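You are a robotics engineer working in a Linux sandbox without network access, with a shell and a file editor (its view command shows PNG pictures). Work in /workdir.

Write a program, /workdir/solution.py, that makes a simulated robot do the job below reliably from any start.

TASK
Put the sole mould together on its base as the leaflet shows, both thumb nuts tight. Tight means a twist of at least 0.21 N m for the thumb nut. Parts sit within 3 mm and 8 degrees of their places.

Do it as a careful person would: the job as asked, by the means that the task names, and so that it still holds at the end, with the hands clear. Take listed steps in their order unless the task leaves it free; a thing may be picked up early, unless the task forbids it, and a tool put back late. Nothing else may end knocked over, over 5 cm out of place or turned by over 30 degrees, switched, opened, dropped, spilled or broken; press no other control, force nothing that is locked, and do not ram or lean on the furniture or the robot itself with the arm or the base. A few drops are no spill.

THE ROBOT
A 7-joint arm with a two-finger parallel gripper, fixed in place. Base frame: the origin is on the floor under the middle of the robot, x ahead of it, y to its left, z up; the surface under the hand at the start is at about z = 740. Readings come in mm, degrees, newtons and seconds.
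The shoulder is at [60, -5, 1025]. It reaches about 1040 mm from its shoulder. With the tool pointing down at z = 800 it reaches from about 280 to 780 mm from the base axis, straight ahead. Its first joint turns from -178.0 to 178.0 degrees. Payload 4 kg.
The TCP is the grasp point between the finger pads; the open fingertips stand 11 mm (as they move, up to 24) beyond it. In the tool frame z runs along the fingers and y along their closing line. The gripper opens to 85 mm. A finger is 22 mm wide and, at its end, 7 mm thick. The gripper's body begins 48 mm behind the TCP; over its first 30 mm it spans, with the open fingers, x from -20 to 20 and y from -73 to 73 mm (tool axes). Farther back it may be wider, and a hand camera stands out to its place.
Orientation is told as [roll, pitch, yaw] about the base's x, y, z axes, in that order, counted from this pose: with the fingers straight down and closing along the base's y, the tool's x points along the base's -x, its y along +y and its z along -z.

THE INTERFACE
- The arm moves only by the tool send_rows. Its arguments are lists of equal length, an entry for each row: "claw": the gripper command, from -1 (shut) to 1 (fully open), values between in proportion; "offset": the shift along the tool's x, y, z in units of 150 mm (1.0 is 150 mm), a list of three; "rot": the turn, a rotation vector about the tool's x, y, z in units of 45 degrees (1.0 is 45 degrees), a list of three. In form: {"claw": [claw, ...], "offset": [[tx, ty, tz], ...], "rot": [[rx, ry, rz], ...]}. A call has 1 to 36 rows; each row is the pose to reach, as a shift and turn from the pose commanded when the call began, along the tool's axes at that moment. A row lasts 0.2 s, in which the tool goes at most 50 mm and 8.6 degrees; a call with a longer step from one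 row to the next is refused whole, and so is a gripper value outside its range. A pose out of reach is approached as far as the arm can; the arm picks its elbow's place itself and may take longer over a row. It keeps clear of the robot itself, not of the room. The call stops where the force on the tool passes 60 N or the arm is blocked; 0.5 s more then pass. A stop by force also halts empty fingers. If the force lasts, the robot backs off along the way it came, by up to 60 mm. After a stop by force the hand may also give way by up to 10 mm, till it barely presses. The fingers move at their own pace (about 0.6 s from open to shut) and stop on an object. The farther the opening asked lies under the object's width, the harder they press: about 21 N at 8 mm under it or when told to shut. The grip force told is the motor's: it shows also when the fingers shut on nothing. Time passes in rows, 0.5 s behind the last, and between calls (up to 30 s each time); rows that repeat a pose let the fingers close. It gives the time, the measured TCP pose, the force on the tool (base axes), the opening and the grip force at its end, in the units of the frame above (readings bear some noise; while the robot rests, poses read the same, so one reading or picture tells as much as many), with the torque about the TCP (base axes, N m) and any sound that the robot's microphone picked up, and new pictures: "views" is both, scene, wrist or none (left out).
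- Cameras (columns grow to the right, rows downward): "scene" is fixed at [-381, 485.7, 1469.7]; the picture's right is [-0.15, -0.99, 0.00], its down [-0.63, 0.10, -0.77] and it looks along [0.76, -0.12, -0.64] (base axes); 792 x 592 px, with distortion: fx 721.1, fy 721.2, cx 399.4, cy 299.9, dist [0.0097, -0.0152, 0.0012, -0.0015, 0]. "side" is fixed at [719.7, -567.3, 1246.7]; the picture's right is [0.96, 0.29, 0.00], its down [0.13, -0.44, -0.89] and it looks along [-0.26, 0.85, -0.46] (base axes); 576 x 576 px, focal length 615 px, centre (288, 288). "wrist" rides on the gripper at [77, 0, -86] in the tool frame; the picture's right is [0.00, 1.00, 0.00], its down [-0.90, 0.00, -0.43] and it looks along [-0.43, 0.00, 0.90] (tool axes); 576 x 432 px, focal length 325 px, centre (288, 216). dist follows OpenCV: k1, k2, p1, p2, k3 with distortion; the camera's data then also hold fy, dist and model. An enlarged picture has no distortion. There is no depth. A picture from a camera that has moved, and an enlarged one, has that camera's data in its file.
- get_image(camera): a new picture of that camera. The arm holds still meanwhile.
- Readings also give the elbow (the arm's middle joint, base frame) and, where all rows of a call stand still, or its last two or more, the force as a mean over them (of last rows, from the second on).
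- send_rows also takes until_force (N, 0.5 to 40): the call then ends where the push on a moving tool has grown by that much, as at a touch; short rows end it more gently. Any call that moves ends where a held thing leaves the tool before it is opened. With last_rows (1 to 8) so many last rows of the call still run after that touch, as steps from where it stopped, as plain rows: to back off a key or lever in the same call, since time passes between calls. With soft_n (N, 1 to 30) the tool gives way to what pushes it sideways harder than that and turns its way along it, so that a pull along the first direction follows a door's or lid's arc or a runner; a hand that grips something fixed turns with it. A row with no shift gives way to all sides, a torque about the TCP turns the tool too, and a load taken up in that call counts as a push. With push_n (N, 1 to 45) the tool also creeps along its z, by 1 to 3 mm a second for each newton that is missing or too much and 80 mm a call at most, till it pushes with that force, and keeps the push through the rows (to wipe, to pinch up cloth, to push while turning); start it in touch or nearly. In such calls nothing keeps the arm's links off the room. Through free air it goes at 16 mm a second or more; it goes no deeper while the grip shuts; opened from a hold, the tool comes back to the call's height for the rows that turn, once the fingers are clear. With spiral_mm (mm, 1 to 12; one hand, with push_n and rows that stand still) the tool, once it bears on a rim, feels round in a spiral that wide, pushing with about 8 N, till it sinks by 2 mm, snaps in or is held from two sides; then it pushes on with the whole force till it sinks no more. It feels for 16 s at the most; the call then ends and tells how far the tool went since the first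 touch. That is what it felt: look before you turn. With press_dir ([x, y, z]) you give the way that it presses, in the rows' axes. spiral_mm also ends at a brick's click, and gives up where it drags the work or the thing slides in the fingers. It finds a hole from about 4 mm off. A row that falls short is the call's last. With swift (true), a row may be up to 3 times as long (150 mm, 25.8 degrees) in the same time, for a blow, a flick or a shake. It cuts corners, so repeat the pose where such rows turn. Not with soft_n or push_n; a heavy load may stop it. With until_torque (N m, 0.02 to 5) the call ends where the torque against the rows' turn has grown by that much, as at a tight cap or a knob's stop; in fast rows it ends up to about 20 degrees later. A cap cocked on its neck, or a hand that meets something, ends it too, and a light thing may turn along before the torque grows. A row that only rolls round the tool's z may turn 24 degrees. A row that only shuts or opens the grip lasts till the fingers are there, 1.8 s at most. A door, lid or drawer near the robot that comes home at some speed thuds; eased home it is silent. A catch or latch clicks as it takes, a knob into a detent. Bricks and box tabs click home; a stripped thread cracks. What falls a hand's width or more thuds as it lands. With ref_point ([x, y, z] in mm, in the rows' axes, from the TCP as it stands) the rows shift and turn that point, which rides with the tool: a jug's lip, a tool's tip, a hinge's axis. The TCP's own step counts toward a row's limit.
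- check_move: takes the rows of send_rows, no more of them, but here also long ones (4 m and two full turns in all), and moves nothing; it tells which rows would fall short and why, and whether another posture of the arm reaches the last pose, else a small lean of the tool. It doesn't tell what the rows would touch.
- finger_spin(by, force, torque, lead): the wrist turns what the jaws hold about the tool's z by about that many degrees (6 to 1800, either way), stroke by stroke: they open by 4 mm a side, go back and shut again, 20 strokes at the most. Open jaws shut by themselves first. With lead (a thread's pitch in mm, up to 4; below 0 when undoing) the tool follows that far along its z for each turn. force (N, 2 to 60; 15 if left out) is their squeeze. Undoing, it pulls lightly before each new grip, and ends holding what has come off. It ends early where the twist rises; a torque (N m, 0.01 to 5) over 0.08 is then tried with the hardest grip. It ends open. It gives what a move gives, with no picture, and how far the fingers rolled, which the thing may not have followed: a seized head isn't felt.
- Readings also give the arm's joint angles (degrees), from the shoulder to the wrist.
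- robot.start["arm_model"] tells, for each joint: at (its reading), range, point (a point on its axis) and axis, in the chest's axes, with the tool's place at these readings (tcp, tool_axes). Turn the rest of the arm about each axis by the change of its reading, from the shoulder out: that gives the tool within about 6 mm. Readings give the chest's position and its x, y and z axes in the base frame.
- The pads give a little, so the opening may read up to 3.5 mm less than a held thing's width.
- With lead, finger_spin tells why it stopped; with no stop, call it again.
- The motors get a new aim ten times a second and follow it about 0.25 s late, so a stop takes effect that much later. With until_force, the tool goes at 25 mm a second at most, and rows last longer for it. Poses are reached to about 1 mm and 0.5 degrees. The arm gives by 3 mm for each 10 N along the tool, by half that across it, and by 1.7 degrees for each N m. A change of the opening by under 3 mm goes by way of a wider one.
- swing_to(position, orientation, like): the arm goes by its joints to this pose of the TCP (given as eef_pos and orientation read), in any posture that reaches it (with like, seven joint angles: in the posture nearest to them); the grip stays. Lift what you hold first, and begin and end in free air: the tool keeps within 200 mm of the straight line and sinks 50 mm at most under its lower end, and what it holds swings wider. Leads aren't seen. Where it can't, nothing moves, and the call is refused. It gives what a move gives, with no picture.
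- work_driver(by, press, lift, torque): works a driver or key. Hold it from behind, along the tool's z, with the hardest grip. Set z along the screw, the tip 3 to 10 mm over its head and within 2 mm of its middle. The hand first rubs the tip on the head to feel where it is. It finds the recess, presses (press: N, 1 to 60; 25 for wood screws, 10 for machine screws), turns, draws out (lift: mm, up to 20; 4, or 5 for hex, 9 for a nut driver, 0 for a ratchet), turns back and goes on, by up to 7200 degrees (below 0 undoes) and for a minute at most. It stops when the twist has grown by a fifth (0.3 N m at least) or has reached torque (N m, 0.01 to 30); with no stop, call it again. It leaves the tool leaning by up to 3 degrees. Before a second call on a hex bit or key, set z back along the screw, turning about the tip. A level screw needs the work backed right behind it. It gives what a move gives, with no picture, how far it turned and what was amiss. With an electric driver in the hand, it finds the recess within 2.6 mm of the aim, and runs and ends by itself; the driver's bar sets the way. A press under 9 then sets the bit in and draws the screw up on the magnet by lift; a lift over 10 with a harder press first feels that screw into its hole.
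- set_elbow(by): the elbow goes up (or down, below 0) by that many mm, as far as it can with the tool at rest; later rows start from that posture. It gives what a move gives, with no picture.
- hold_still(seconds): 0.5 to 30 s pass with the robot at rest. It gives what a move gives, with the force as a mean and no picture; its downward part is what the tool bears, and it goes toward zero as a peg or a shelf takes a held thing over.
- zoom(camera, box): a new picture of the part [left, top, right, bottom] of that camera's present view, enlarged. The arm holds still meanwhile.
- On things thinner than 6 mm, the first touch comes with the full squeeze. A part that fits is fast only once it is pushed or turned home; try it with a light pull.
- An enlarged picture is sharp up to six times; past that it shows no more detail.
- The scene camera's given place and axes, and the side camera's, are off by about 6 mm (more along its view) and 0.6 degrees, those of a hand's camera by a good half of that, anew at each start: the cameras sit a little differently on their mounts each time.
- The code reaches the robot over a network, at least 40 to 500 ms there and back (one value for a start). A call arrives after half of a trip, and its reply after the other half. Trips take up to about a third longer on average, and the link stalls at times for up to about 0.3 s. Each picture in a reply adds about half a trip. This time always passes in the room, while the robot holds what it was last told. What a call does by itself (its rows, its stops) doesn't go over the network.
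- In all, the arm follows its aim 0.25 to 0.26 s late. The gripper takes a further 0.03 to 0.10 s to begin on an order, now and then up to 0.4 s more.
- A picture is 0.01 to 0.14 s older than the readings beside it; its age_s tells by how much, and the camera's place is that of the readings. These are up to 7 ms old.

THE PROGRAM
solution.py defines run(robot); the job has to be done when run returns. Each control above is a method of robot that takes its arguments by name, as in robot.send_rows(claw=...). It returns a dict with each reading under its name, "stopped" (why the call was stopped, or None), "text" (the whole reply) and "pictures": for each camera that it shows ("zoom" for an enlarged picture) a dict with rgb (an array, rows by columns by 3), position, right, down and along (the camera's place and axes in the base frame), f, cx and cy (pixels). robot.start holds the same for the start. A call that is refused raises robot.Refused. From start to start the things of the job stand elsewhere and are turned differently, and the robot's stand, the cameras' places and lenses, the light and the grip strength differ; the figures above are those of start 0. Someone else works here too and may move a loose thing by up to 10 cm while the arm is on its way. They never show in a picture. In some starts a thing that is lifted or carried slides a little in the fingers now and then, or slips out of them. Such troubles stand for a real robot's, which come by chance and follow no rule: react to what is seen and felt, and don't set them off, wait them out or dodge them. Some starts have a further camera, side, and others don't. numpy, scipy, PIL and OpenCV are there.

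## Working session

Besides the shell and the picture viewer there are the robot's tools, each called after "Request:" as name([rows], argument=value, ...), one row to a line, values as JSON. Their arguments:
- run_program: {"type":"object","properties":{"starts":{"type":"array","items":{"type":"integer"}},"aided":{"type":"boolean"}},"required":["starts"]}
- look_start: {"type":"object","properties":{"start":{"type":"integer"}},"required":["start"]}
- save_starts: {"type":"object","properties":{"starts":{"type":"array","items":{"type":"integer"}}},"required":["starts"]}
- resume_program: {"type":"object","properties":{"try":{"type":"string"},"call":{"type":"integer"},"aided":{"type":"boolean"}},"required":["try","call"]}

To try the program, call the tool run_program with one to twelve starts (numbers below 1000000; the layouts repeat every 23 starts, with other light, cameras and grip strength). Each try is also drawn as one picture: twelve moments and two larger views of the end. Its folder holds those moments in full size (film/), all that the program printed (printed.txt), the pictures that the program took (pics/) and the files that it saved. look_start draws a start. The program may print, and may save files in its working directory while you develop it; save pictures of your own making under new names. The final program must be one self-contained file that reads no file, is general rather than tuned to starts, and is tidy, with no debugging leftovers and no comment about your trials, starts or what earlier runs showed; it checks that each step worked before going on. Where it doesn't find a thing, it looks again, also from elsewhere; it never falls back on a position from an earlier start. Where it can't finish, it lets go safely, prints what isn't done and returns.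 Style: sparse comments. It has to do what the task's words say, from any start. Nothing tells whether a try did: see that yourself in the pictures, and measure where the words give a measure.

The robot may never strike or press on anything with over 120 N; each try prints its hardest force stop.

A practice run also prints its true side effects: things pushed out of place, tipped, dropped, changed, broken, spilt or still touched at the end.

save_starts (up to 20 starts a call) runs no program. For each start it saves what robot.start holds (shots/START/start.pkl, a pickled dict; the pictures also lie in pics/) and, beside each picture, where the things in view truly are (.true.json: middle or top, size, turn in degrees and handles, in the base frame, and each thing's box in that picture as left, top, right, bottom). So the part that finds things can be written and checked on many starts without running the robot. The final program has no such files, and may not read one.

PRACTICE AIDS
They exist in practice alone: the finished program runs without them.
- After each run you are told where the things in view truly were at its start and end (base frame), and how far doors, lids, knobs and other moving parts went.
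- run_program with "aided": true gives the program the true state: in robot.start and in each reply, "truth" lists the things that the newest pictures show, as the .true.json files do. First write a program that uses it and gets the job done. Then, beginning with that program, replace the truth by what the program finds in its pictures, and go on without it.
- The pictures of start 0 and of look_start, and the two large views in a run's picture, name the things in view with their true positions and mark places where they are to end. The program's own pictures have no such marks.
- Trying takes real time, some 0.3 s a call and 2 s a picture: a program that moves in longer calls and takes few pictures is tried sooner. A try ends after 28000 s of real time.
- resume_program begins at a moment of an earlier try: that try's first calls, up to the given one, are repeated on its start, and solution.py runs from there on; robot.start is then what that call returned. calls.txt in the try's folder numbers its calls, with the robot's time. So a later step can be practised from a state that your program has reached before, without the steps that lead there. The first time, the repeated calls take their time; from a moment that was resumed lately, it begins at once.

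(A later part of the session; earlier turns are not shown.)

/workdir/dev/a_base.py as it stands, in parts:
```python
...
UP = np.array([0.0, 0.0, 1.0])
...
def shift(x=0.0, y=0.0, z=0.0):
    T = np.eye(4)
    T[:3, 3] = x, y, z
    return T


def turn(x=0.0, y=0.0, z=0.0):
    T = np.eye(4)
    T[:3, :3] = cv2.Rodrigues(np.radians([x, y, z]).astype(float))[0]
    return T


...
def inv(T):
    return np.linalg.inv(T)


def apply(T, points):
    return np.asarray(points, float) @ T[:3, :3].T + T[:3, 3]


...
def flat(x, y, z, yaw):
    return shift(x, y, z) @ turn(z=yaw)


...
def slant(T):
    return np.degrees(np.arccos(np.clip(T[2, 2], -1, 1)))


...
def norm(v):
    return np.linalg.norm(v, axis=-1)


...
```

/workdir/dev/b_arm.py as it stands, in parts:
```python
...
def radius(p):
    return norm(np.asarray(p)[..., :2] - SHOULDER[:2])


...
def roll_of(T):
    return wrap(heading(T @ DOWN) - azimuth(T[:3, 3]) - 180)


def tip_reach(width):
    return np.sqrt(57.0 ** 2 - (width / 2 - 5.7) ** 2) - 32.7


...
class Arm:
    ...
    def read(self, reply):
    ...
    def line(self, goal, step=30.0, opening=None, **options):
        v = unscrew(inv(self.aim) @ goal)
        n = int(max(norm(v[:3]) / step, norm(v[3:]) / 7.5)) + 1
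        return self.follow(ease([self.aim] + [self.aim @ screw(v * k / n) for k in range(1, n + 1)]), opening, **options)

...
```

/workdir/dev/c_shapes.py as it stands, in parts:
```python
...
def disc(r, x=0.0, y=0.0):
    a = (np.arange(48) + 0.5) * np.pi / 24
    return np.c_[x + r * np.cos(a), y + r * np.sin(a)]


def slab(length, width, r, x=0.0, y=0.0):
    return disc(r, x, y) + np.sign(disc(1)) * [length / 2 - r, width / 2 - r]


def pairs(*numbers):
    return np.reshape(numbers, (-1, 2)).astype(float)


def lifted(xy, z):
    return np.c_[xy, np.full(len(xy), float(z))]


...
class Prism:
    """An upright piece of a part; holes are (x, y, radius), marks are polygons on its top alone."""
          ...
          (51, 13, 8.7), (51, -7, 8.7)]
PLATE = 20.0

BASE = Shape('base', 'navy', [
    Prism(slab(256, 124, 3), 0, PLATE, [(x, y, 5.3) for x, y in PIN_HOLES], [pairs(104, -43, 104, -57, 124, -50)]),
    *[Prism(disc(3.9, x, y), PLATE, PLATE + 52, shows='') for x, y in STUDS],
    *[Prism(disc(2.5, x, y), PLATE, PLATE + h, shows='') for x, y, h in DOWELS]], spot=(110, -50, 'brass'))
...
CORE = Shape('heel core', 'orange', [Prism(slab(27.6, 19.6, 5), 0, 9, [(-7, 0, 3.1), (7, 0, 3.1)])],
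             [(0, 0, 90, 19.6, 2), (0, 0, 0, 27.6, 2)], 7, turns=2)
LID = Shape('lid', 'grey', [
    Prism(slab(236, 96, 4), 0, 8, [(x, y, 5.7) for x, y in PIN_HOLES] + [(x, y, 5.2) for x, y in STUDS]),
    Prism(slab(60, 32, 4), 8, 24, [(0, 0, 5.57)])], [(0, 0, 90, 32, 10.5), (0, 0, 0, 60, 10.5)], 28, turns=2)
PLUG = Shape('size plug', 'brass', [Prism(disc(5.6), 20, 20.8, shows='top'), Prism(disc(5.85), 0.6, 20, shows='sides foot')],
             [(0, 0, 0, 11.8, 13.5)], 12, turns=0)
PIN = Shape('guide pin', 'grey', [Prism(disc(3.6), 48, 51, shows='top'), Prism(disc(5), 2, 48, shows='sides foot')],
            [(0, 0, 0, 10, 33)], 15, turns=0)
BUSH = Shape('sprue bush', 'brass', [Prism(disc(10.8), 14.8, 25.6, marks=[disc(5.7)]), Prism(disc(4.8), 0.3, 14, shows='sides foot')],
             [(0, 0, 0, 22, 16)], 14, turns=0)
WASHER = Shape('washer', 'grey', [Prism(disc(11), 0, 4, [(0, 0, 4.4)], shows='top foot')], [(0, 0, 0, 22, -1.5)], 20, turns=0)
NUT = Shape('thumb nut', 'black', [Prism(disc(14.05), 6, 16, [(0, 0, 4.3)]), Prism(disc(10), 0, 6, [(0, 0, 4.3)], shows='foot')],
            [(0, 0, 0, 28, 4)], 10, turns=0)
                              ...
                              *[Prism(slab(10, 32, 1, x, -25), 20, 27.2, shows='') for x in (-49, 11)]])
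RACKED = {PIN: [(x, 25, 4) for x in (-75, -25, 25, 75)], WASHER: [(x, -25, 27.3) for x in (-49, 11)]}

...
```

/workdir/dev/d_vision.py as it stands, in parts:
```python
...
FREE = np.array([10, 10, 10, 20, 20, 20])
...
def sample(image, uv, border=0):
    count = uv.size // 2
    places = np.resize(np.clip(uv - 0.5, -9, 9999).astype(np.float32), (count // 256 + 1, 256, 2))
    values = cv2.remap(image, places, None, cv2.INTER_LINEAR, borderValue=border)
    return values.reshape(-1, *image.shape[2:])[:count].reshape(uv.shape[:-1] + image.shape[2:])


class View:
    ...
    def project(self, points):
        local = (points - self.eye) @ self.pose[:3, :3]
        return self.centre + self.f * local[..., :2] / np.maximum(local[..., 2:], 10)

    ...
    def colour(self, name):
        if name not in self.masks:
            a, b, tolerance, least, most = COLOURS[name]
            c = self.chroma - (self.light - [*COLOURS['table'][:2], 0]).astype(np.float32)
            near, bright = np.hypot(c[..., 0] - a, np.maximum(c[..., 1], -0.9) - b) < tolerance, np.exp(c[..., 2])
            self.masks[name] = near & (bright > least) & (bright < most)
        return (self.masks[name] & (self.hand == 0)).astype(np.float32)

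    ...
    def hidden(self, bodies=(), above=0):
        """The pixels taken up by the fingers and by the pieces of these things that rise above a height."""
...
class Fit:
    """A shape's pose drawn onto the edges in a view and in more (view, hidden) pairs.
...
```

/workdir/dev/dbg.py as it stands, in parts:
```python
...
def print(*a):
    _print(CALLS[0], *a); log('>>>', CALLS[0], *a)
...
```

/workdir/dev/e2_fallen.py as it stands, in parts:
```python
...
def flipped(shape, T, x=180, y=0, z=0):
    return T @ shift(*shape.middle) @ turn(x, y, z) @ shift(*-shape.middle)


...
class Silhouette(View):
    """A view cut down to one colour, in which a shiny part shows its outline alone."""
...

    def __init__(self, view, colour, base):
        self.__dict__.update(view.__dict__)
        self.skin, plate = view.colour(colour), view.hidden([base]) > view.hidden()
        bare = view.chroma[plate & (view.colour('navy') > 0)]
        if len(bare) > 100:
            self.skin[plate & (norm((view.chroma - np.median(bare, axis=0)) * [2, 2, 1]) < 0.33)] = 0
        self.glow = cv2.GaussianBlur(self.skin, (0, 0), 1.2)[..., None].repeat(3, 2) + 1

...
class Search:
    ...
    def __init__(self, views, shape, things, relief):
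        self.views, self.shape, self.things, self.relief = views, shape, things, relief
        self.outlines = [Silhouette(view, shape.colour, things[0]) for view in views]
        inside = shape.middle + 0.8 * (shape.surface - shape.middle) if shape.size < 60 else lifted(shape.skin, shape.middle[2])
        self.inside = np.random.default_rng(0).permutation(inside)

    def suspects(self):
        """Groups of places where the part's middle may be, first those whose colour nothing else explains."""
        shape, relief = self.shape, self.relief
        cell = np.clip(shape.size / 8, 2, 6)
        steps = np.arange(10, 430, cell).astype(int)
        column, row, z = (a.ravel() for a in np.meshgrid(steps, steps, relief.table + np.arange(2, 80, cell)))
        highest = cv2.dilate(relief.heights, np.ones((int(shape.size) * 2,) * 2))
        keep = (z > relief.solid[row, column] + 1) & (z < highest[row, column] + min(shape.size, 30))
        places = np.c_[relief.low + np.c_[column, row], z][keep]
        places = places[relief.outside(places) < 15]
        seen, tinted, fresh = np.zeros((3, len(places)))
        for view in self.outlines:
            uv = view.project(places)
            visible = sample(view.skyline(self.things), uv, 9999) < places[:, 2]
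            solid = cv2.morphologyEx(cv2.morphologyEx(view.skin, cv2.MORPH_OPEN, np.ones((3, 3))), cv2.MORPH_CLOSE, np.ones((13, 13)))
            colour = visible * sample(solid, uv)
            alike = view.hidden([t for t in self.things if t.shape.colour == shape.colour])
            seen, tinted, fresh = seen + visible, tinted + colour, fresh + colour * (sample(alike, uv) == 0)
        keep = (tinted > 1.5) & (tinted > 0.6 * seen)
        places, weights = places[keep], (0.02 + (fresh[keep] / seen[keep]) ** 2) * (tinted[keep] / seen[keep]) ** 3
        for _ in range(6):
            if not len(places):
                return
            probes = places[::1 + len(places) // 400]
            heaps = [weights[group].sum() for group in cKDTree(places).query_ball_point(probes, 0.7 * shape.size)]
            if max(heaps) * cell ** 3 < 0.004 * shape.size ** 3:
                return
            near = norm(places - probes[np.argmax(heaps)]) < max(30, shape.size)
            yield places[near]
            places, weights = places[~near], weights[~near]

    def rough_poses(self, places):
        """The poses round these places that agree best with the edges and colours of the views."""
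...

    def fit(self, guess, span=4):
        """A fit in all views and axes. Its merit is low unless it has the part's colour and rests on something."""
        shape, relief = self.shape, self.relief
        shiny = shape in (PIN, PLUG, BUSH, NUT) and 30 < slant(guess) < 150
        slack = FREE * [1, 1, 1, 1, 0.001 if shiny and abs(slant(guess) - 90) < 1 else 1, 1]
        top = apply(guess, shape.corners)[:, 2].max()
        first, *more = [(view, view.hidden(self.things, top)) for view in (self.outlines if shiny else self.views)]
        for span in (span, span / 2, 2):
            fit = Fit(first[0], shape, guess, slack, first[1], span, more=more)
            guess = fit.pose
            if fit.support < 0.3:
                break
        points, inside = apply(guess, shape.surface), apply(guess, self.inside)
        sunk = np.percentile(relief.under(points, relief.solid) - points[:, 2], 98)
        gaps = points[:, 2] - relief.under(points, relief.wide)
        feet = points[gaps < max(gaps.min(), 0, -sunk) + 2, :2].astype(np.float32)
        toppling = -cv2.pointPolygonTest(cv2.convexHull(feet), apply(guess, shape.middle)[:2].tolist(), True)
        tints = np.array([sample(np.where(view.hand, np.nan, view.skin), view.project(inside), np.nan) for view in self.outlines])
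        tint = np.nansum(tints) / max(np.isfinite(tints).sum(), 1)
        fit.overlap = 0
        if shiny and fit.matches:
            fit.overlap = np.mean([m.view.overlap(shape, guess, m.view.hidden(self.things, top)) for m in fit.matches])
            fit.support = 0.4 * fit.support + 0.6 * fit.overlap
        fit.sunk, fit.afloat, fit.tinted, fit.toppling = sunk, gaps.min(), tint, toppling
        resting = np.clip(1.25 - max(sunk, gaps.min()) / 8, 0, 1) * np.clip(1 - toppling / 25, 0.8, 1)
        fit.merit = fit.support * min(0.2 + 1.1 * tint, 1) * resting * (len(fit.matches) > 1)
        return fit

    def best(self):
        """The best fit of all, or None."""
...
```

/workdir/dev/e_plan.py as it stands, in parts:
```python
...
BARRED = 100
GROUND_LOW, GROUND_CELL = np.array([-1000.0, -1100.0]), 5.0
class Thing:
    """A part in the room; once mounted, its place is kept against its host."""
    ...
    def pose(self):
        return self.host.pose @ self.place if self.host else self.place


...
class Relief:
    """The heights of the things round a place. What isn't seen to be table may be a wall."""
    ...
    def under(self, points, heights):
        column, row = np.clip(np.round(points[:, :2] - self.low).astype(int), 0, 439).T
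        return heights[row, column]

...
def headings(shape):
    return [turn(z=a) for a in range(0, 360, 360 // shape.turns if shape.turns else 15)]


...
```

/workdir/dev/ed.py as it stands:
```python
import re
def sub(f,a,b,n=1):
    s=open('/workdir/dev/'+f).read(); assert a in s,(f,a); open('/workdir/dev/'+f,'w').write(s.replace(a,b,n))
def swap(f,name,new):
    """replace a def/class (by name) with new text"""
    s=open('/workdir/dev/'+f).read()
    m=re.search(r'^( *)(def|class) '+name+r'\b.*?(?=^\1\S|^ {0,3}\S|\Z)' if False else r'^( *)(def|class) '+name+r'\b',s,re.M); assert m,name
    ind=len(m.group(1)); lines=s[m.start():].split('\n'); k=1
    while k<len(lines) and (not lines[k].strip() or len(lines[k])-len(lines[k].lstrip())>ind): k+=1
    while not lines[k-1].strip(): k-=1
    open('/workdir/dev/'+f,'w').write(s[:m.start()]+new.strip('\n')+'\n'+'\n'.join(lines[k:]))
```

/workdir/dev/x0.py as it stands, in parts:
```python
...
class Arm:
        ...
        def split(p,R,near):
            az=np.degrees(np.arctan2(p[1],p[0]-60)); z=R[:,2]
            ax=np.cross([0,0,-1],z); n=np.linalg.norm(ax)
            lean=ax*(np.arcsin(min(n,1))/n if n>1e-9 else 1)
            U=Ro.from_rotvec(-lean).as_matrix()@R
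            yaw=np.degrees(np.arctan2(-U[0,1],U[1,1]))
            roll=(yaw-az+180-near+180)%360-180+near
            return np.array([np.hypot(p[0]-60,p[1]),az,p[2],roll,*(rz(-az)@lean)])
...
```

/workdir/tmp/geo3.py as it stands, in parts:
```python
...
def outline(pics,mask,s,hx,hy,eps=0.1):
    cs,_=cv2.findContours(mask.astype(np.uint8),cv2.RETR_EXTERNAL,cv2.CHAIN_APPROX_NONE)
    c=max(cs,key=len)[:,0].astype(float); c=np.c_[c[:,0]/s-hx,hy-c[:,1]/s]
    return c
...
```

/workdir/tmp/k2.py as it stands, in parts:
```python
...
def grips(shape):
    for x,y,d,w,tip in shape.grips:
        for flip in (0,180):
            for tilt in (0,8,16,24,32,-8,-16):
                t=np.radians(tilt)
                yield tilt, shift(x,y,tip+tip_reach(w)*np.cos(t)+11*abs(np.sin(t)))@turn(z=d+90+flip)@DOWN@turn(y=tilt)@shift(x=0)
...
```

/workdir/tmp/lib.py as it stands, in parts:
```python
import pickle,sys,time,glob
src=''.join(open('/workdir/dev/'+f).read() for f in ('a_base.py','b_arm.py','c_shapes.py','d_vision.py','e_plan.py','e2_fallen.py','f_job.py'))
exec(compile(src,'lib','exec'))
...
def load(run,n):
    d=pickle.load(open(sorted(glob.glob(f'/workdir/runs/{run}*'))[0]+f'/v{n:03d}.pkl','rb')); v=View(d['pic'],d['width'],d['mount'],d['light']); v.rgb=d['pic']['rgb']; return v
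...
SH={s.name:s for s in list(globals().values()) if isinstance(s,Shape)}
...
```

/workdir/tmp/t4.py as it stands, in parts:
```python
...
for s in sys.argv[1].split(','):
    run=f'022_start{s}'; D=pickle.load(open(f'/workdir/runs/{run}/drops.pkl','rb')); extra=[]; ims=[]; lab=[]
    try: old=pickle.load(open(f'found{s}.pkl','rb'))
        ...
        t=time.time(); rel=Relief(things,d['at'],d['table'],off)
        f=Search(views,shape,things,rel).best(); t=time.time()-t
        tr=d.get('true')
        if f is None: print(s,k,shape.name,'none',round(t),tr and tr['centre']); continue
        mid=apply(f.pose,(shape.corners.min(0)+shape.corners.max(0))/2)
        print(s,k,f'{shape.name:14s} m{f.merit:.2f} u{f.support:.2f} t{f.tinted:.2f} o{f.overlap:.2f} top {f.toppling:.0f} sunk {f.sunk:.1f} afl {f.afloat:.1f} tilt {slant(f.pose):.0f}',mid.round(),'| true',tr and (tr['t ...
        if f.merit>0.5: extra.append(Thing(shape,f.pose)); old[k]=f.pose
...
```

View /workdir/tmp/o.png

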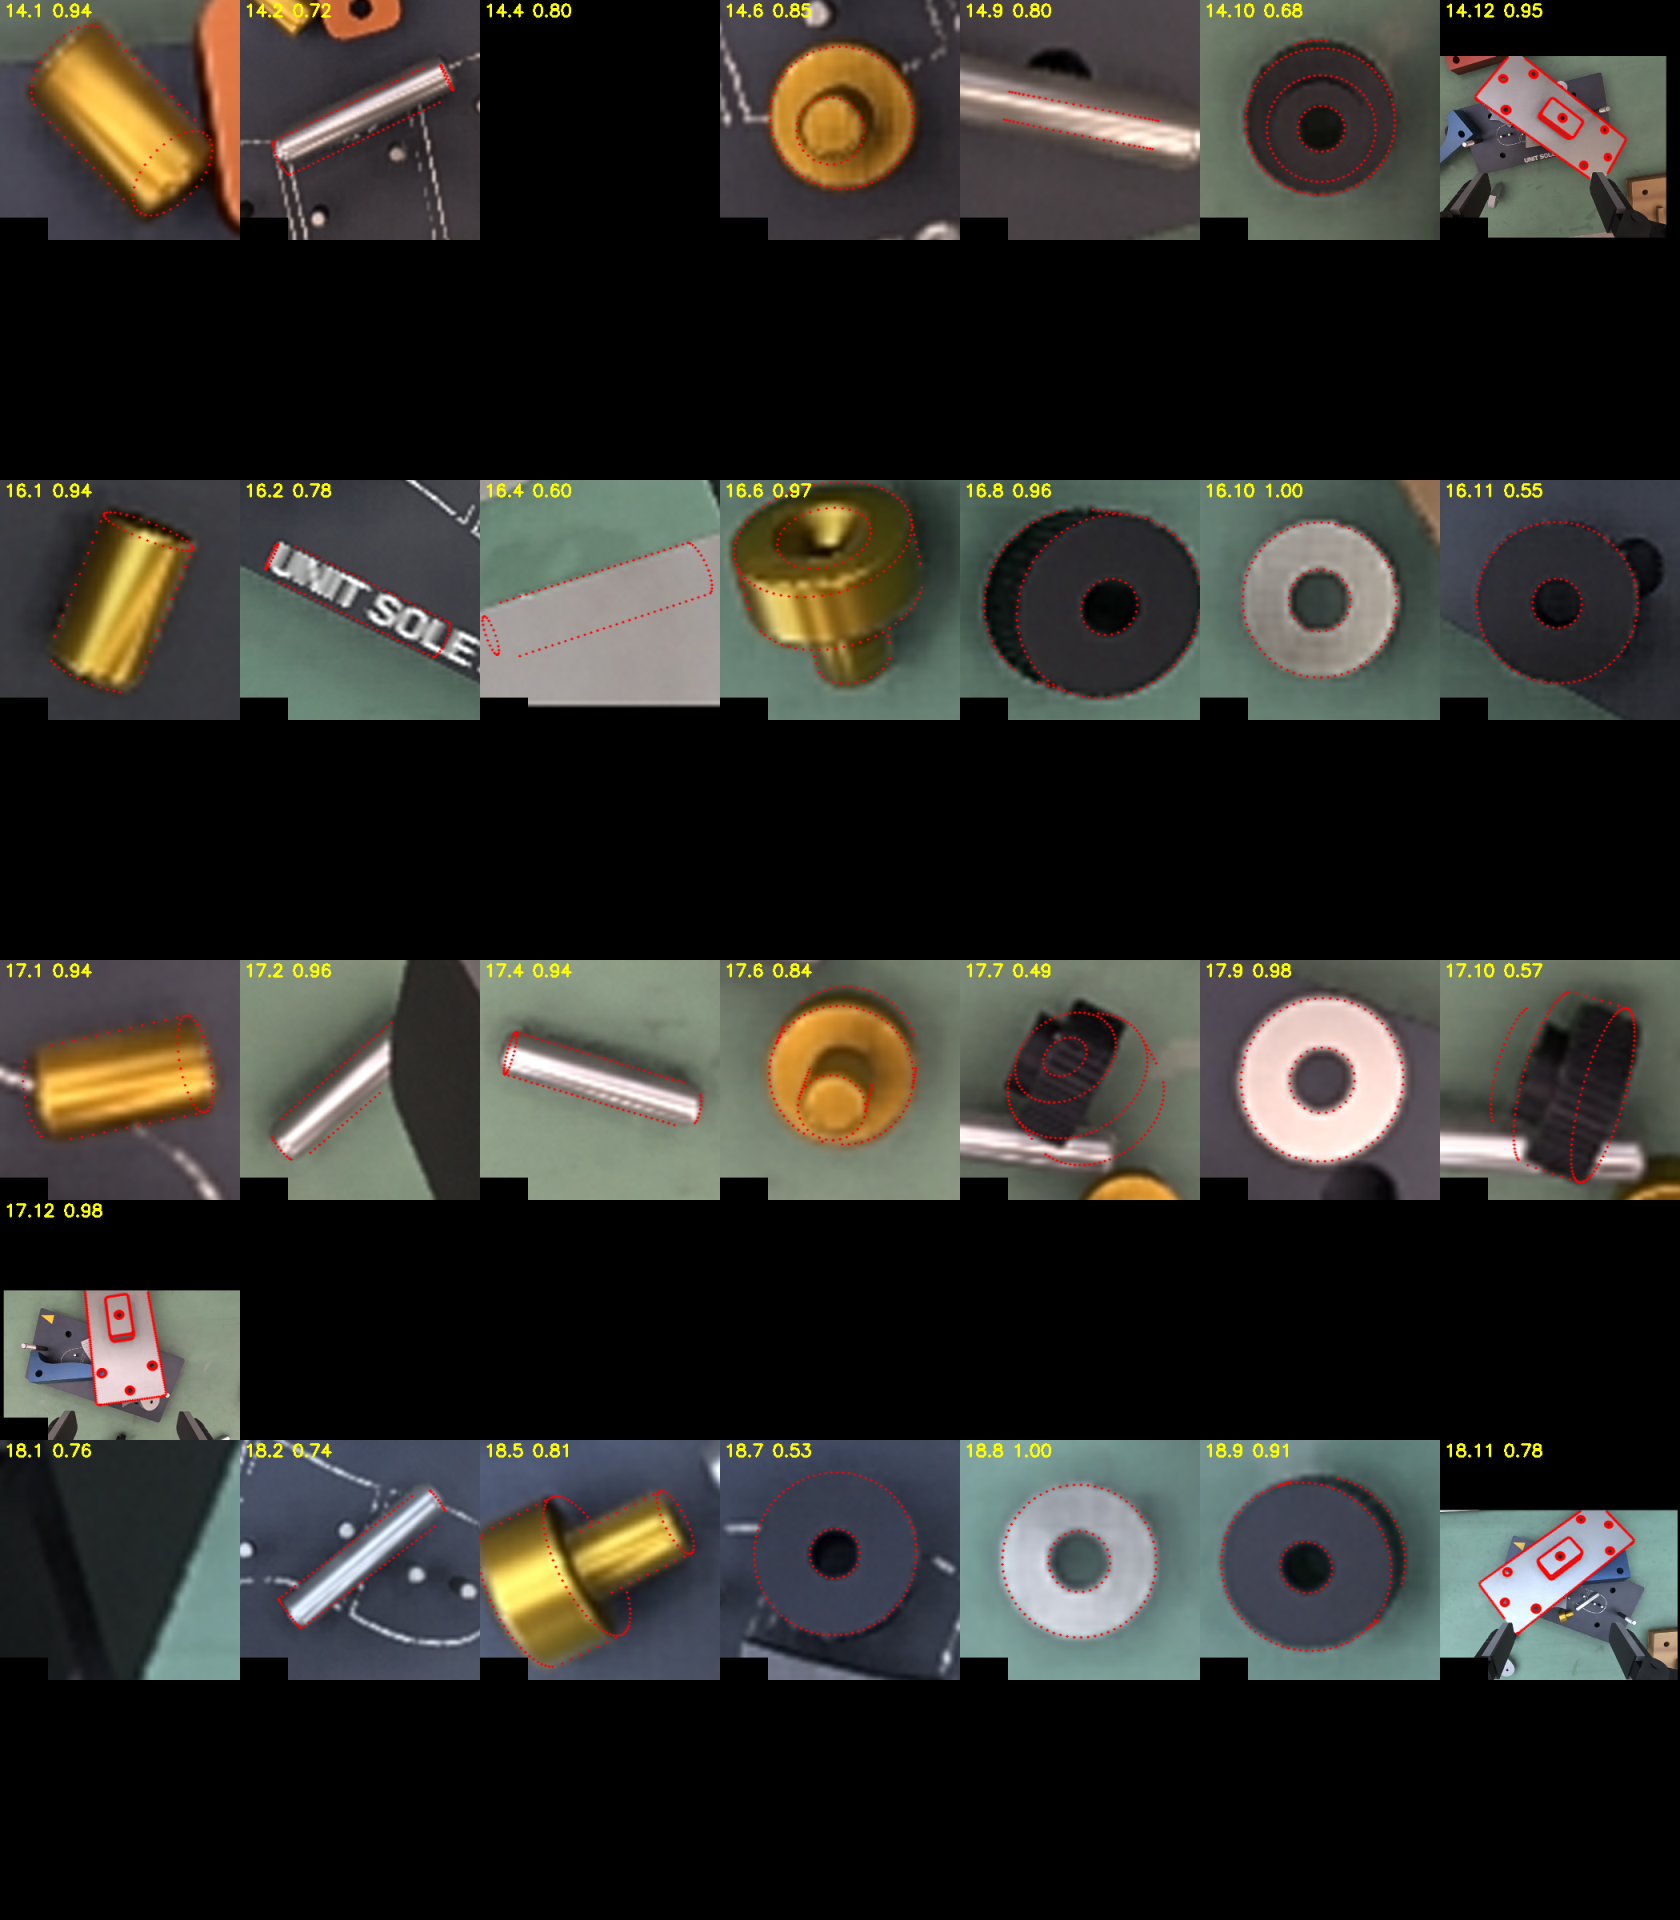

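```bash
cd /workdir/tmp; cat > t7.py <<'E'
from lib import *
run='022_start16'; D=pickle.load(open(f'/workdir/runs/{run}/drops.pkl','rb')); d=D[0]
B=d['things'][0][1]; ims=[]
for n in range(8,16):
    v=load(run,n)
    f=Fit(v,BASE,B)
    if f.seen<0.9: continue
    g=np.dstack(np.meshgrid(np.arange(-130,130,0.25),np.arange(65,-65,-0.25),[20.]))
    ims.append(sample(v.rgb[...,::-1].astype(np.float32),v.project(apply(f.pose,g.reshape(-1,3)))).reshape(g.shape).astype(np.uint8))
print(len(ims)); im=ims[-1]
for x in range(-120,121,20): cv2.putText(im,str(x),((x+130)*4-10,515),0,.45,(0,255,255)); cv2.line(im,((x+130)*4,495),((x+130)*4,500),(0,255,255))
for y in range(-60,61,10): cv2.putText(im,str(y),(0,(65-y)*4+4),0,.45,(0,255,255))
cv2.imwrite('o.png',im)
E
python3 t7.py
```

```text
3
```

View /workdir/tmp/o.png

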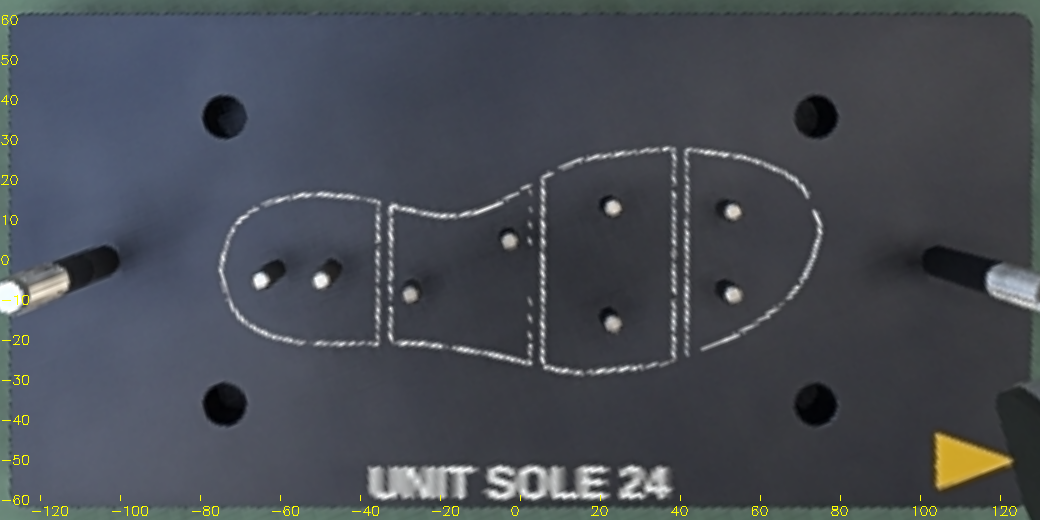

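```bash
cd /workdir/dev; cat > /tmp/x.py <<'E'
from ed import *
# ---- shapes
sub('c_shapes.py',"PLATE = 20.0\n","PLATE = 20.0\nPRINTS = {'grey': slab(78, 10, 1, 0, -55.5), 'brass': pairs(104, -43, 104, -57, 124, -50)}\n")
sub('c_shapes.py',"[pairs(104, -43, 104, -57, 124, -50)]),","[PRINTS['brass']]),")
sub('c_shapes.py',"shows='top foot')], [(0, 0, 0, 22, -1.5)], 20, turns=0)","shows='top foot')],\n               [(0, 0, 0, 22, -1.5), (0, 0, 0, 22, 0.7)], 20, turns=0)")
sub('c_shapes.py',"RACKED = {","REVERSIBLE = (CORE, WASHER)\nRACKED = {")
# ---- search
sub('e2_fallen.py','''    def __init__(self, view, colour, base):
        self.__dict__.update(view.__dict__)
        self.skin, plate = view.colour(colour), view.hidden([base]) > view.hidden()
        bare = view.chroma[plate & (view.colour('navy') > 0)]
        if len(bare) > 100:
            self.skin[plate & (norm((view.chroma - np.median(bare, axis=0)) * [2, 2, 1]) < 0.33)] = 0
''','''    def __init__(self, view, colour, things):
        self.__dict__.update(view.__dict__)
        base = things[0]
        self.skin, plate = view.colour(colour), view.hidden([base]) > view.hidden()
        if colour == 'black':
            self.skin[(view.chroma[..., 2] < view.light[2] - 0.9) & (view.hidden() == 0)] = 1
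        bare = view.chroma[plate & (view.colour('navy') > 0)]
        if len(bare) > 100:
            self.skin[plate & (norm((view.chroma - np.median(bare, axis=0)) * [2, 2, 1]) < 0.33)] = 0
        self.explained = view.hidden([t for t in things if t.shape.colour == colour])
        if colour in PRINTS:
            cv2.fillPoly(self.explained, [view.project(apply(base.pose, lifted(PRINTS[colour], PLATE))).astype(np.int32)], 1)
''')
sub('e2_fallen.py',"Silhouette(view, shape.colour, things[0])","Silhouette(view, shape.colour, things)")
sub('e2_fallen.py',"""            alike = view.hidden([t for t in self.things if t.shape.colour == shape.colour])
            seen, tinted, fresh = seen + visible, tinted + colour, fresh + colour * (sample(alike, uv) == 0)""",
"""            seen, tinted, fresh = seen + visible, tinted + colour, fresh + colour * (sample(view.explained, uv) == 0)""")
sub('e2_fallen.py',"""        for _ in range(6):
            if not len(places):
                return
""","""        doubts = 1 + norm(places[:, :2] - relief.low - 220) / 100
        for _ in range(tries):
            if not len(places):
                return
""")
sub('e2_fallen.py',"""            heaps = [weights[group].sum() for group in cKDTree(places).query_ball_point(probes, 0.7 * shape.size)]
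            if max(heaps) * cell ** 3 < 0.004 * shape.size ** 3:
                return
            near = norm(places - probes[np.argmax(heaps)]) < max(30, shape.size)
""","""            heaps = np.array([weights[group].sum() for group in cKDTree(places).query_ball_point(probes, 0.7 * shape.size)])
            heaps *= (heaps * cell ** 3 > 0.004 * shape.size ** 3) / (1 + norm(probes[:, :2] - relief.low - 220) / 100)
            if not heaps.any():
                return
            near = norm(places - probes[heaps.argmax()]) < max(30, shape.size)
""")
sub('e2_fallen.py',"        doubts = 1 + norm(places[:, :2] - relief.low - 220) / 100\n","")
sub('e2_fallen.py',"def suspects(self):","def suspects(self, tries):")
swap('e2_fallen.py','fit','''
    def fit(self, guess, span=4):
        """A fit in all views and axes. Its merit is low unless it has the part's colour and rests on something."""
        shape, relief = self.shape, self.relief
        shiny = shape in (PIN, PLUG, BUSH, NUT) and 30 < slant(guess) < 150
        lying = shiny and abs(slant(guess) - 90) < 0.5
        top = apply(guess, shape.corners)[:, 2].max()
        first, *more = [(view, view.hidden(self.things, top)) for view in (self.outlines if shiny else self.views)]
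        for span in (span, span / 2, 2):
            fit = Fit(first[0], shape, guess, FREE * [1, 1, 1, 0.5, 1e-4 if lying else 1, 1], first[1], span, more=more)
            guess = fit.pose
            if fit.support < 0.3:
                break
        fit.merit = 0.0
        if len(fit.matches) < 2:
            return fit
        if shiny:
            overlap = np.mean([m.view.overlap(shape, guess, m.view.hidden(self.things, top)) for m in fit.matches])
            fit.support = (0.4 * fit.support + 0.6 * overlap) * (1 if lying else 0.92)
        points = apply(guess, shape.surface)
        sunk = np.percentile(relief.under(points, relief.solid) - points[:, 2], 98)
        afloat = (points[:, 2] - relief.under(points, relief.wide)).min()
        shown = np.hstack([sample(np.dstack([1 - view.hand, view.skin, view.skin > view.explained]).astype(np.float32),
                                  view.project(apply(guess, self.inside))).T for view in self.outlines]).sum(1) + 1e-9
        fit.sunk, fit.afloat, fit.tinted = sunk, afloat, shown[1:] / shown[0]
        fit.merit = (fit.support * np.clip(1.3 - max(sunk, afloat) / 8, 0, 1) * min(0.2 + 1.1 * shown[1] / shown[0], 1)
                     * min(0.8 + 0.3 * shown[2] / shown[1], 1))
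        return fit
''')
swap('e2_fallen.py','best','''
    def best(self, tries=8):
        """The best fit at each place where the part may be, the surest first."""
        shape, best = self.shape, []
        for places in self.suspects(tries):
            fits = [self.fit(T, max(4, shape.size / 7)) for T in self.rough_poses(places)]
            for T in [fit.pose for fit in sorted(fits, key=lambda f: -f.support)[:1] if fit.support > 0.45]:
                fits += [self.fit(flipped(shape, T, *half)) for half in 180 * np.eye(3)[:3 if shape.turns else 1]]
                best.append(max(fits, key=lambda f: f.merit))
            if best and best[-1].merit > 0.82:
                break
        return sorted(best, key=lambda f: -f.merit)
''')
s=open('e2_fallen.py').read().rstrip('\n')+'''


def rests(shape):
    """The ways to lay a part on the table, each with the quarter turns that are left till it is upright."""
    sides = [90, -90]
    if shape.turns:
        hull = Prism(cv2.convexHull(shape.face.outline.astype(np.float32))[:, 0].astype(float), 0, 1)
        broad = norm(np.roll(hull.outline, -1, 0) - hull.outline) > 30
        sides = [a for a in np.degrees(np.arctan2(*hull.walls[broad].T[::-1]))
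                 if any(abs(np.cos(np.radians(a - grip[2]))) < 0.2 for grip in shape.grips)]
    ways = [(0, np.eye(4)), (0 if shape in REVERSIBLE else 2, turn(x=180)), *[(1, turn(y=90) @ turn(z=-a)) for a in sides]]
    return [(left, shift(*-apply(R, shape.middle)[:2], -apply(R, shape.corners)[:, 2].min()) @ R) for left, R in ways]


def pinches(shape):
    """Frames on a part whose y the fingers can close along, with the width and the points that they touch there."""
    for x, y, direction, width, tip in shape.grips[:2 if shape.turns else 1]:
        prism = min(shape.prisms, key=lambda p: abs(np.clip(tip + 5, p.low, p.high) - tip - 5))
        heights = np.arange(prism.low + 0.5, prism.high)
        yield flat(x, y, heights.mean(), direction + 90), width, np.outer(heights - heights.mean(), UP)
    if shape.turns and shape is not LID:
        yield shift(*shape.middle) @ turn(x=90), shape.height, np.insert(disc(3)[::6], 1, 0, axis=1)


def strain_of_tilt(R):
    """How awkward it is for the hand to work on the table in this attitude."""
    tilt, lean = np.degrees(np.arctan2(R[2, 0], -R[2, 2])), abs(np.degrees(np.arcsin(np.clip(R[2, 1], -1, 1))))
    return max(tilt / 30, -tilt / 20) + lean / 6 + BARRED * (not -42 < tilt < 59 or lean > 24)


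class Regrip:
    """How to take a fallen part so that it can be laid down as nearly upright as may be."""

    def __init__(self, shape, pose, source):
        self.cost, lowest = np.inf, apply(pose, shape.corners)[:, 2].min()
        tips = np.array([(x, 0, z) for x in np.arange(-26, 26, 1.0) for z in np.arange(-20, 36, 1.0)])
        spins = [turn()] if shape.turns else headings(shape)
        for (left, rest), (frame, width, patch), angle, roll in product(rests(shape), pinches(shape), range(0, 360, 5), (0, 180)):
            hand = frame @ turn(y=angle) @ turn(z=roll)
            placing = 12 * left + strain_of_tilt(rest @ hand)
            for spin in spins if placing < min(self.cost, BARRED) else ():
                awkward = placing + strain_of_tilt(pose @ spin @ hand)
                if awkward >= min(self.cost, BARRED):
                    continue
                corners = tips[:, None] + [(x, y, 0) for x in (-11, 11) for y in (-width / 2 - 5, width / 2 + 5)]
                below = apply(pose @ spin @ hand, corners)[..., 2].min(1) - lowest
                after = apply(rest @ hand, corners)[..., 2].min(1) + 2 * (shape is WASHER)
                touched = apply(inv(hand) @ frame, patch) - tips[:, None]
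                touched = np.clip(np.minimum(11 - abs(touched[..., 0]), 12 - abs(touched[..., 2] + 12)) / 1.5, 0, 1).sum(1)
                weight = apply(inv(hand), shape.middle) - tips + [0, 0, 6]
                loss = 8 / (touched + 0.01) + norm(weight[:, ::2]) / 25 + 1 / np.clip(np.minimum(below, after), 0.01, 4)
                for floor in (0.8, 4, 8):
                    i = np.argmin(loss + BARRED * ((below < floor) | (after < 1)))
                    grip = hand @ shift(*tips[i] - [0, 0, tip_reach(width)])
                    cost, gap = min((source.cost(pose @ spin @ grip, width + gap) + 6 / gap, gap) for gap in (18, 8))
                    cost += awkward + loss[i] + BARRED * (touched[i] < 2)
                    if cost < self.cost:
                        self.cost, self.spin, self.grip, self.width, self.opening = cost, spin, grip, width, width + gap
                        self.left, self.rest = left, rest

    def pick(self, pose):
        return pose @ self.spin @ self.grip


'''
open('e2_fallen.py','w').write(s)
E
PYTHONPATH=. python3 /tmp/x.py; cd ../tmp; sed -i 's/f=Search(views,shape,things,rel).best()/f=(Search(views,shape,things,rel).best()+[None])[0]/; s/t{f.tinted:.2f} o{f.overlap:.2f} top {f.toppling:.0f} sunk/t{f.tinted} sunk/; s/if f is None:/if f is None or f.merit==0:/' t4.py;  export OMP_NUM_THREADS=1 OPENBLAS_NUM_THREADS=1; python3 t4.py 14,16 > a.txt 2>&1 & python3 t4.py 17,18 > b.txt 2>&1; wait; cat a.txt b.txt | grep -E "pin|plug|bush|nut|washer|lid|Error|m0.[0-7]|none"
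cat > t8.py <<'E'
from lib import *
for s in sys.argv[1].split(','):
    run=f'022_start{s}'; D=pickle.load(open(f'/workdir/runs/{run}/drops.pkl','rb')); old=pickle.load(open(f'found{s}.pkl','rb'))
    for k,d in enumerate(D):
        if k not in old: continue
        shape=SH[d['shape']]; pose=old[k]
        things=[Thing(SH[n],p) for n,p in d['things']]+[Thing(shape,pose)]
        solid = cv2.morphologyEx(d['ground'], cv2.MORPH_CLOSE, np.ones((9, 9))); off=cv2.distanceTransform(1 - solid, cv2.DIST_L2, 3) * GROUND_CELL
        t=time.time(); p=Regrip(shape,pose,Relief(things,pose[:3,3],d['table'],off))
        tl=lambda R:(round(np.degrees(np.arctan2(R[2, 0], -R[2, 2]))),round(np.degrees(np.arcsin(R[2,1]))))
        print(s,k,f'{shape.name:15s} slant {slant(pose):4.0f} z {pose[2,3]-d["table"]:3.0f} r {radius(pose[:3,3]):.0f} cost {p.cost:5.1f} left {p.left} w {p.width} open {p.opening} pick',tl(p.pick(pose)),'roll',round(roll_of(p.pick(pose))),'put',tl(p.rest@p.grip),f'{time.time()-t:.1f}s',flush=True)
E
python3 t8.py 14,16 > a.txt 2>&1 & python3 t8.py 17,18 > b.txt 2>&1; wait; cat a.txt b.txt
```

```text
14 1 size plug      m0.92 u0.92 t[1. 1.] sunk -0.5 afl -8.2 tilt 90 [480. 371. 767.] | true (90, [21.0, -2.0, 1.0]) 3s
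14 2 guide pin      m0.72 u0.72 t[0.78 0.78] sunk -2.3 afl 2.3 tilt 90 [469. 335. 768.] | true (90, [-2.0, -1.0, 3.0]) 11s
14 4 guide pin      m0.80 u0.80 t[1. 1.] sunk -1.1 afl -0.5 tilt 69 [658. 449. 753.] | true (90, [171.0, 161.0, -12.0]) 12s
14 5 heel insert    m0.79 u0.80 t[0.72 0.72] sunk -0.3 afl 0.3 tilt 90 [306. 301. 759.] | true (90, [-0.0, -1.0, 0.0]) 41s
14 6 sprue bush     m0.85 u0.85 t[1. 1.] sunk 0.4 afl -8.6 tilt 178 [462. 278. 773.] | true (180, [-1.0, -1.0, -0.0]) 3s
14 7 toe insert     m0.78 u0.93 t[0.99 0.13] sunk -0.5 afl -0.3 tilt 1 [453. 357. 778.] | true (0, [-0.0, -0.0, 0.0]) 17s
14 8 ball insert    m0.69 u0.74 t[0.99 0.69] sunk 2.9 afl -15.3 tilt 2 [461. 323. 775.] | true (2, [0.0, -1.0, -0.0]) 26s
14 9 washer         m0.64 u0.83 t[1. 1.] sunk 4.3 afl -4.8 tilt 97 [495. 241. 767.] | true (90, [-20.0, -70.0, -3.0]) 14s
14 10 thumb nut      m0.68 u0.68 t[1. 1.] sunk -0.1 afl 0.0 tilt 179 [364. 435. 749.] | true None 12s
14 12 lid            m0.95 u0.95 t[0.95 0.83] sunk -3.7 afl -50.3 tilt 18 [496. 290. 790.] | true (18, [-1.0, -1.0, -0.0]) 11s
16 1 size plug      m0.93 u0.93 t[1. 1.] sunk -1.3 afl 1.3 tilt 90 [473. 261. 767.] | true (88, [1.0, 1.0, 1.0]) 4s
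16 2 guide pin      m0.50 u0.50 t[1. 1.] sunk -0.4 afl -1.2 tilt 66 [260. 234. 753.] | true (90, [-19.0, -102.0, 8.0]) 9s
16 4 guide pin      m0.58 u0.58 t[1. 1.] sunk 0.2 afl -1.5 tilt 137 [442.  70. 759.] | true (0, [-139.0, -162.0, -6.0]) 16s
16 6 sprue bush     m0.89 u0.89 t[1. 1.] sunk 1.5 afl -3.4 tilt 62 [350. 384. 747.] | true (67, [-2.0, 0.0, -2.0]) 4s
16 8 thumb nut      m0.96 u0.96 t[1. 1.] sunk -0.4 afl 0.3 tilt 1 [349. 351. 748.] | true None 3s
16 10 washer         m1.00 u1.00 t[0.78 0.78] sunk -0.3 afl 0.3 tilt 0 [569. 170. 742.] | true (0, [-0.0, 1.0, 0.0]) 3s
16 11 thumb nut      m0.55 u0.91 t[0.37 0.37] sunk -0.5 afl 0.5 tilt 0 [409. 404. 768.] | true None 12s
17 1 size plug      m0.90 u0.90 t[1. 1.] sunk -0.5 afl 0.5 tilt 90 [481. 328. 765.] | true (90, [2.0, 1.0, -1.0]) 4s
17 2 guide pin      m0.95 u0.95 t[0.98 0.97] sunk -2.1 afl 2.1 tilt 90 [465. 104. 746.] | true (90, [-30.0, -86.0, 1.0]) 3s
17 4 guide pin      m0.93 u0.93 t[0.98 0.91] sunk -1.7 afl 1.7 tilt 90 [338. 261. 746.] | true (90, [-34.0, -18.0, 1.0]) 4s
17 6 sprue bush     m0.84 u0.84 t[1. 1.] sunk 0.2 afl -9.9 tilt 178 [335. 226. 752.] | true (180, [0.0, -0.0, -1.0]) 4s
17 7 thumb nut      m0.60 u0.60 t[0.82 0.82] sunk 2.1 afl -14.0 tilt 26 [347. 252. 748.] | true None 11s
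17 9 washer         m0.98 u0.98 t[0.99 0.99] sunk -0.1 afl 0.1 tilt 1 [508. 328. 761.] | true (180, [-0.0, -1.0, -1.0]) 3s
17 10 thumb nut      m0.60 u0.60 t[0.93 0.93] sunk -2.4 afl -13.2 tilt 40 [309. 483. 760.] | true None 12s
17 12 lid            m0.98 u0.98 t[0.96 0.77] sunk 0.3 afl -9.4 tilt 18 [515. 392. 787.] | true (18, [0.0, -1.0, -1.0]) 11s
18 1 size plug      m0.75 u0.87 t[0.98 0.98] sunk 3.5 afl -5.0 tilt 72 [316. 437. 744.] | true (90, [-0.0, -0.0, -2.0]) 5s
18 2 guide pin      m0.74 u0.74 t[0.83 0.83] sunk -1.8 afl -13.5 tilt 90 [568. 397. 767.] | true (90, [1.0, -1.0, 2.0]) 10s
18 5 sprue bush     m0.83 u0.83 t[0.97 0.97] sunk -0.4 afl 0.3 tilt 90 [524. 406. 771.] | true (90, [2.0, 0.0, 0.0]) 3s
18 7 thumb nut      m0.53 u0.84 t[0.39 0.39] sunk -0.2 afl -8.2 tilt 13 [563. 465. 769.] | true None 8s
18 8 washer         m1.00 u1.00 t[1. 1.] sunk -0.1 afl 0.0 tilt 1 [565. 246. 742.] | true (180, [2.0, -1.0, 0.0]) 3s
18 9 thumb nut      m0.91 u0.91 t[1. 1.] sunk 0.5 afl -0.6 tilt 1 [407. 457. 748.] | true None 3s
18 11 lid            m0.98 u0.98 t[0.96 0.84] sunk 1.6 afl -19.7 tilt 19 [585. 479. 795.] | true (19, [1.0, -0.0, -1.0]) 10s
14 0 heel core       slant  179 z  28 r 564 cost   2.4 left 0 w 27.6 open 45.6 pick (1, 0) roll -75 put (0, 0) 0.4s
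14 1 size plug       slant   90 z  26 r 553 cost   7.0 left 0 w 11.8 open 29.8 pick (-35, 0) roll 45 put (55, 0) 0.3s
14 2 guide pin       slant   90 z  27 r 542 cost   7.1 left 0 w 10 open 28 pick (-35, 0) roll 119 put (55, 0) 0.4s
14 3 waist insert    slant    0 z  19 r 538 cost   1.8 left 0 w 36.3 open 54.3 pick (0, 0) roll -36 put (0, 0) 0.8s
14 4 guide pin       slant   69 z   3 r 749 cost   8.4 left 0 w 10 open 28 pick (-13, -19) roll -83 put (55, 0) 1.2s
14 5 heel insert     slant   90 z  19 r 386 cost   7.9 left 0 w 40.5 open 58.5 pick (-35, 9) roll 55 put (55, 0) 0.2s
14 6 sprue bush      slant  178 z  45 r 489 cost  19.3 left 1 w 22 open 40 pick (59, 1) roll 117 put (-30, 0) 4.4s
14 7 toe insert      slant    1 z  32 r 531 cost   1.8 left 0 w 52.2 open 70.2 pick (-1, 0) roll 1 put (0, 0) 0.6s
14 8 ball insert     slant    2 z  29 r 515 cost   2.0 left 0 w 54.7 open 72.7 pick (2, 1) roll 74 put (0, 0) 0.7s
14 9 washer          slant   97 z  27 r 495 cost  15.0 left 1 w 22 open 40 pick (-2, -1) roll -5 put (5, 0) 1.1s
14 10 thumb nut       slant  179 z  16 r 531 cost  18.3 left 1 w 28 open 46 pick (54, 1) roll -71 put (-35, 0) 4.2s
14 11 blue side frame slant    8 z  12 r 498 cost   1.7 left 0 w 19.2 open 37.2 pick (8, -1) roll -75 put (0, 0) 0.3s
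14 12 lid             slant   18 z  38 r 521 cost 102.8 left 0 w 60 open 78 pick (-3, -3) roll -33 put (15, 0) 0.8s
16 0 heel core       slant  178 z   8 r 703 cost   2.9 left 0 w 27.6 open 45.6 pick (3, 0) roll 43 put (5, 0) 0.4s
16 1 size plug       slant   90 z  27 r 477 cost  13.2 left 1 w 11.8 open 29.8 pick (0, 0) roll -10 put (0, 0) 0.4s
16 2 guide pin       slant   66 z   3 r 284 cost   5.1 left 0 w 10 open 28 pick (-36, -1) roll 9 put (30, 0) 0.9s
16 3 waist insert    slant    1 z  20 r 548 cost   2.4 left 0 w 36 open 54 pick (1, 0) roll -103 put (0, 0) 0.6s
16 4 guide pin       slant  137 z  38 r 399 cost  18.4 left 1 w 10 open 28 pick (37, -4) roll 61 put (-10, 0) 3.4s
16 5 heel insert     slant  167 z  36 r 548 cost  27.4 left 2 w 40.5 open 58.5 pick (-6, -6) roll -17 put (5, 0) 0.5s
16 6 sprue bush      slant   62 z   1 r 471 cost   4.2 left 0 w 22 open 40 pick (-7, 3) roll -31 put (55, 0) 0.5s
16 7 toe insert      slant    1 z  -0 r 663 cost   1.9 left 0 w 52.2 open 70.2 pick (-1, 0) roll -5 put (0, 0) 0.5s
16 8 thumb nut       slant    1 z   1 r 455 cost   1.5 left 0 w 28 open 46 pick (-1, 0) roll -65 put (0, 0) 5.5s
16 9 ball insert     slant  180 z  12 r 566 cost  20.7 left 1 w 54.7 open 72.7 pick (-35, 0) roll -59 put (55, -7) 0.7s
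16 10 washer          slant    0 z   0 r 536 cost   5.6 left 0 w 22 open 40 pick (0, 0) roll -63 put (0, 0) 6.5s
16 11 thumb nut       slant    0 z  21 r 534 cost   1.5 left 0 w 28 open 46 pick (0, 0) roll -34 put (0, 0) 4.7s
16 12 blue side frame slant   16 z  27 r 503 cost 104.7 left 0 w 19.2 open 37.2 pick (6, -15) roll -63 put (0, 0) 0.5s
17 0 heel core       slant  178 z   9 r 442 cost   2.4 left 0 w 27.6 open 45.6 pick (2, 0) roll 19 put (0, 0) 0.7s
17 1 size plug       slant   90 z  26 r 536 cost  14.2 left 1 w 11.8 open 19.8 pick (0, 0) roll 102 put (0, 0) 1.7s
17 2 guide pin       slant   90 z   7 r 441 cost  13.2 left 1 w 10 open 28 pick (0, 0) roll -34 put (0, 0) 1.7s
17 3 waist insert    slant    1 z  20 r 486 cost   4.4 left 0 w 36.3 open 44.3 pick (-1, 0) roll 10 put (0, 0) 1.0s
17 4 guide pin       slant   90 z   7 r 390 cost   6.5 left 0 w 10 open 28 pick (-35, 0) roll -105 put (55, 0) 0.4s
17 5 heel insert     slant   32 z  30 r 487 cost   3.7 left 0 w 40.5 open 58.5 pick (31, 4) roll 111 put (0, 0) 0.4s
17 6 sprue bush      slant  178 z  26 r 356 cost  19.3 left 1 w 22 open 40 pick (-33, 0) roll -38 put (55, 0) 4.6s
17 7 thumb nut       slant   26 z   2 r 379 cost   3.0 left 0 w 28 open 46 pick (-1, -2) roll 29 put (25, 0) 1.1s
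17 8 ball insert     slant   11 z  25 r 566 cost   2.9 left 0 w 34.8 open 52.8 pick (10, -5) roll 111 put (0, 0) 0.5s
17 9 washer          slant    1 z  20 r 555 cost   5.0 left 0 w 22 open 40 pick (1, 0) roll -111 put (0, 0) 6.2s
17 10 thumb nut       slant   40 z  15 r 541 cost   3.9 left 0 w 28 open 46 pick (40, 5) roll -111 put (0, 0) 1.2s
17 11 blue side frame slant    8 z  32 r 505 cost   1.6 left 0 w 19.2 open 37.2 pick (8, 0) roll -102 put (0, 0) 0.4s
17 12 lid             slant   18 z  37 r 597 cost 102.4 left 0 w 32 open 50 pick (-3, 0) roll 7 put (15, 0) 1.0s
18 0 heel core       slant    1 z  19 r 673 cost   2.3 left 0 w 27.6 open 45.6 pick (1, 0) roll -11 put (0, 0) 0.7s
18 1 size plug       slant   72 z   0 r 500 cost   8.7 left 0 w 11.8 open 29.8 pick (-27, -5) roll -47 put (45, 0) 0.8s
18 2 guide pin       slant   90 z  27 r 629 cost  20.7 left 1 w 10 open 28 pick (15, -15) roll -54 put (15, 0) 4.1s
18 3 waist insert    slant    1 z  19 r 650 cost   2.9 left 0 w 36.3 open 54.3 pick (4, 0) roll 7 put (5, 0) 0.9s
18 4 heel insert     slant    0 z  -0 r 507 cost   1.8 left 0 w 40.5 open 58.5 pick (0, 0) roll -63 put (0, 0) 0.6s
18 5 sprue bush      slant   90 z  31 r 621 cost   5.2 left 0 w 22 open 40 pick (-35, 0) roll 108 put (55, 0) 0.2s
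18 6 toe insert      slant  165 z  35 r 642 cost  27.9 left 2 w 52.2 open 70.2 pick (-2, 10) roll 25 put (10, 0) 0.8s
18 7 thumb nut       slant   13 z  22 r 684 cost   2.3 left 0 w 28 open 46 pick (2, 0) roll 33 put (15, 0) 2.6s
18 8 washer          slant    1 z   0 r 562 cost   5.1 left 0 w 22 open 40 pick (1, 0) roll 79 put (0, 0) 6.3s
18 9 thumb nut       slant    1 z  -0 r 574 cost   1.5 left 0 w 28 open 46 pick (-1, 0) roll 67 put (0, 0) 4.8s
18 10 blue side frame slant    7 z  36 r 643 cost   2.4 left 0 w 19.2 open 37.2 pick (4, 5) roll -103 put (0, 0) 0.4s
18 11 lid             slant   19 z  44 r 707 cost 105.6 left 0 w 60 open 78 pick (15, -13) roll 36 put (30, 0) 0.8s
```

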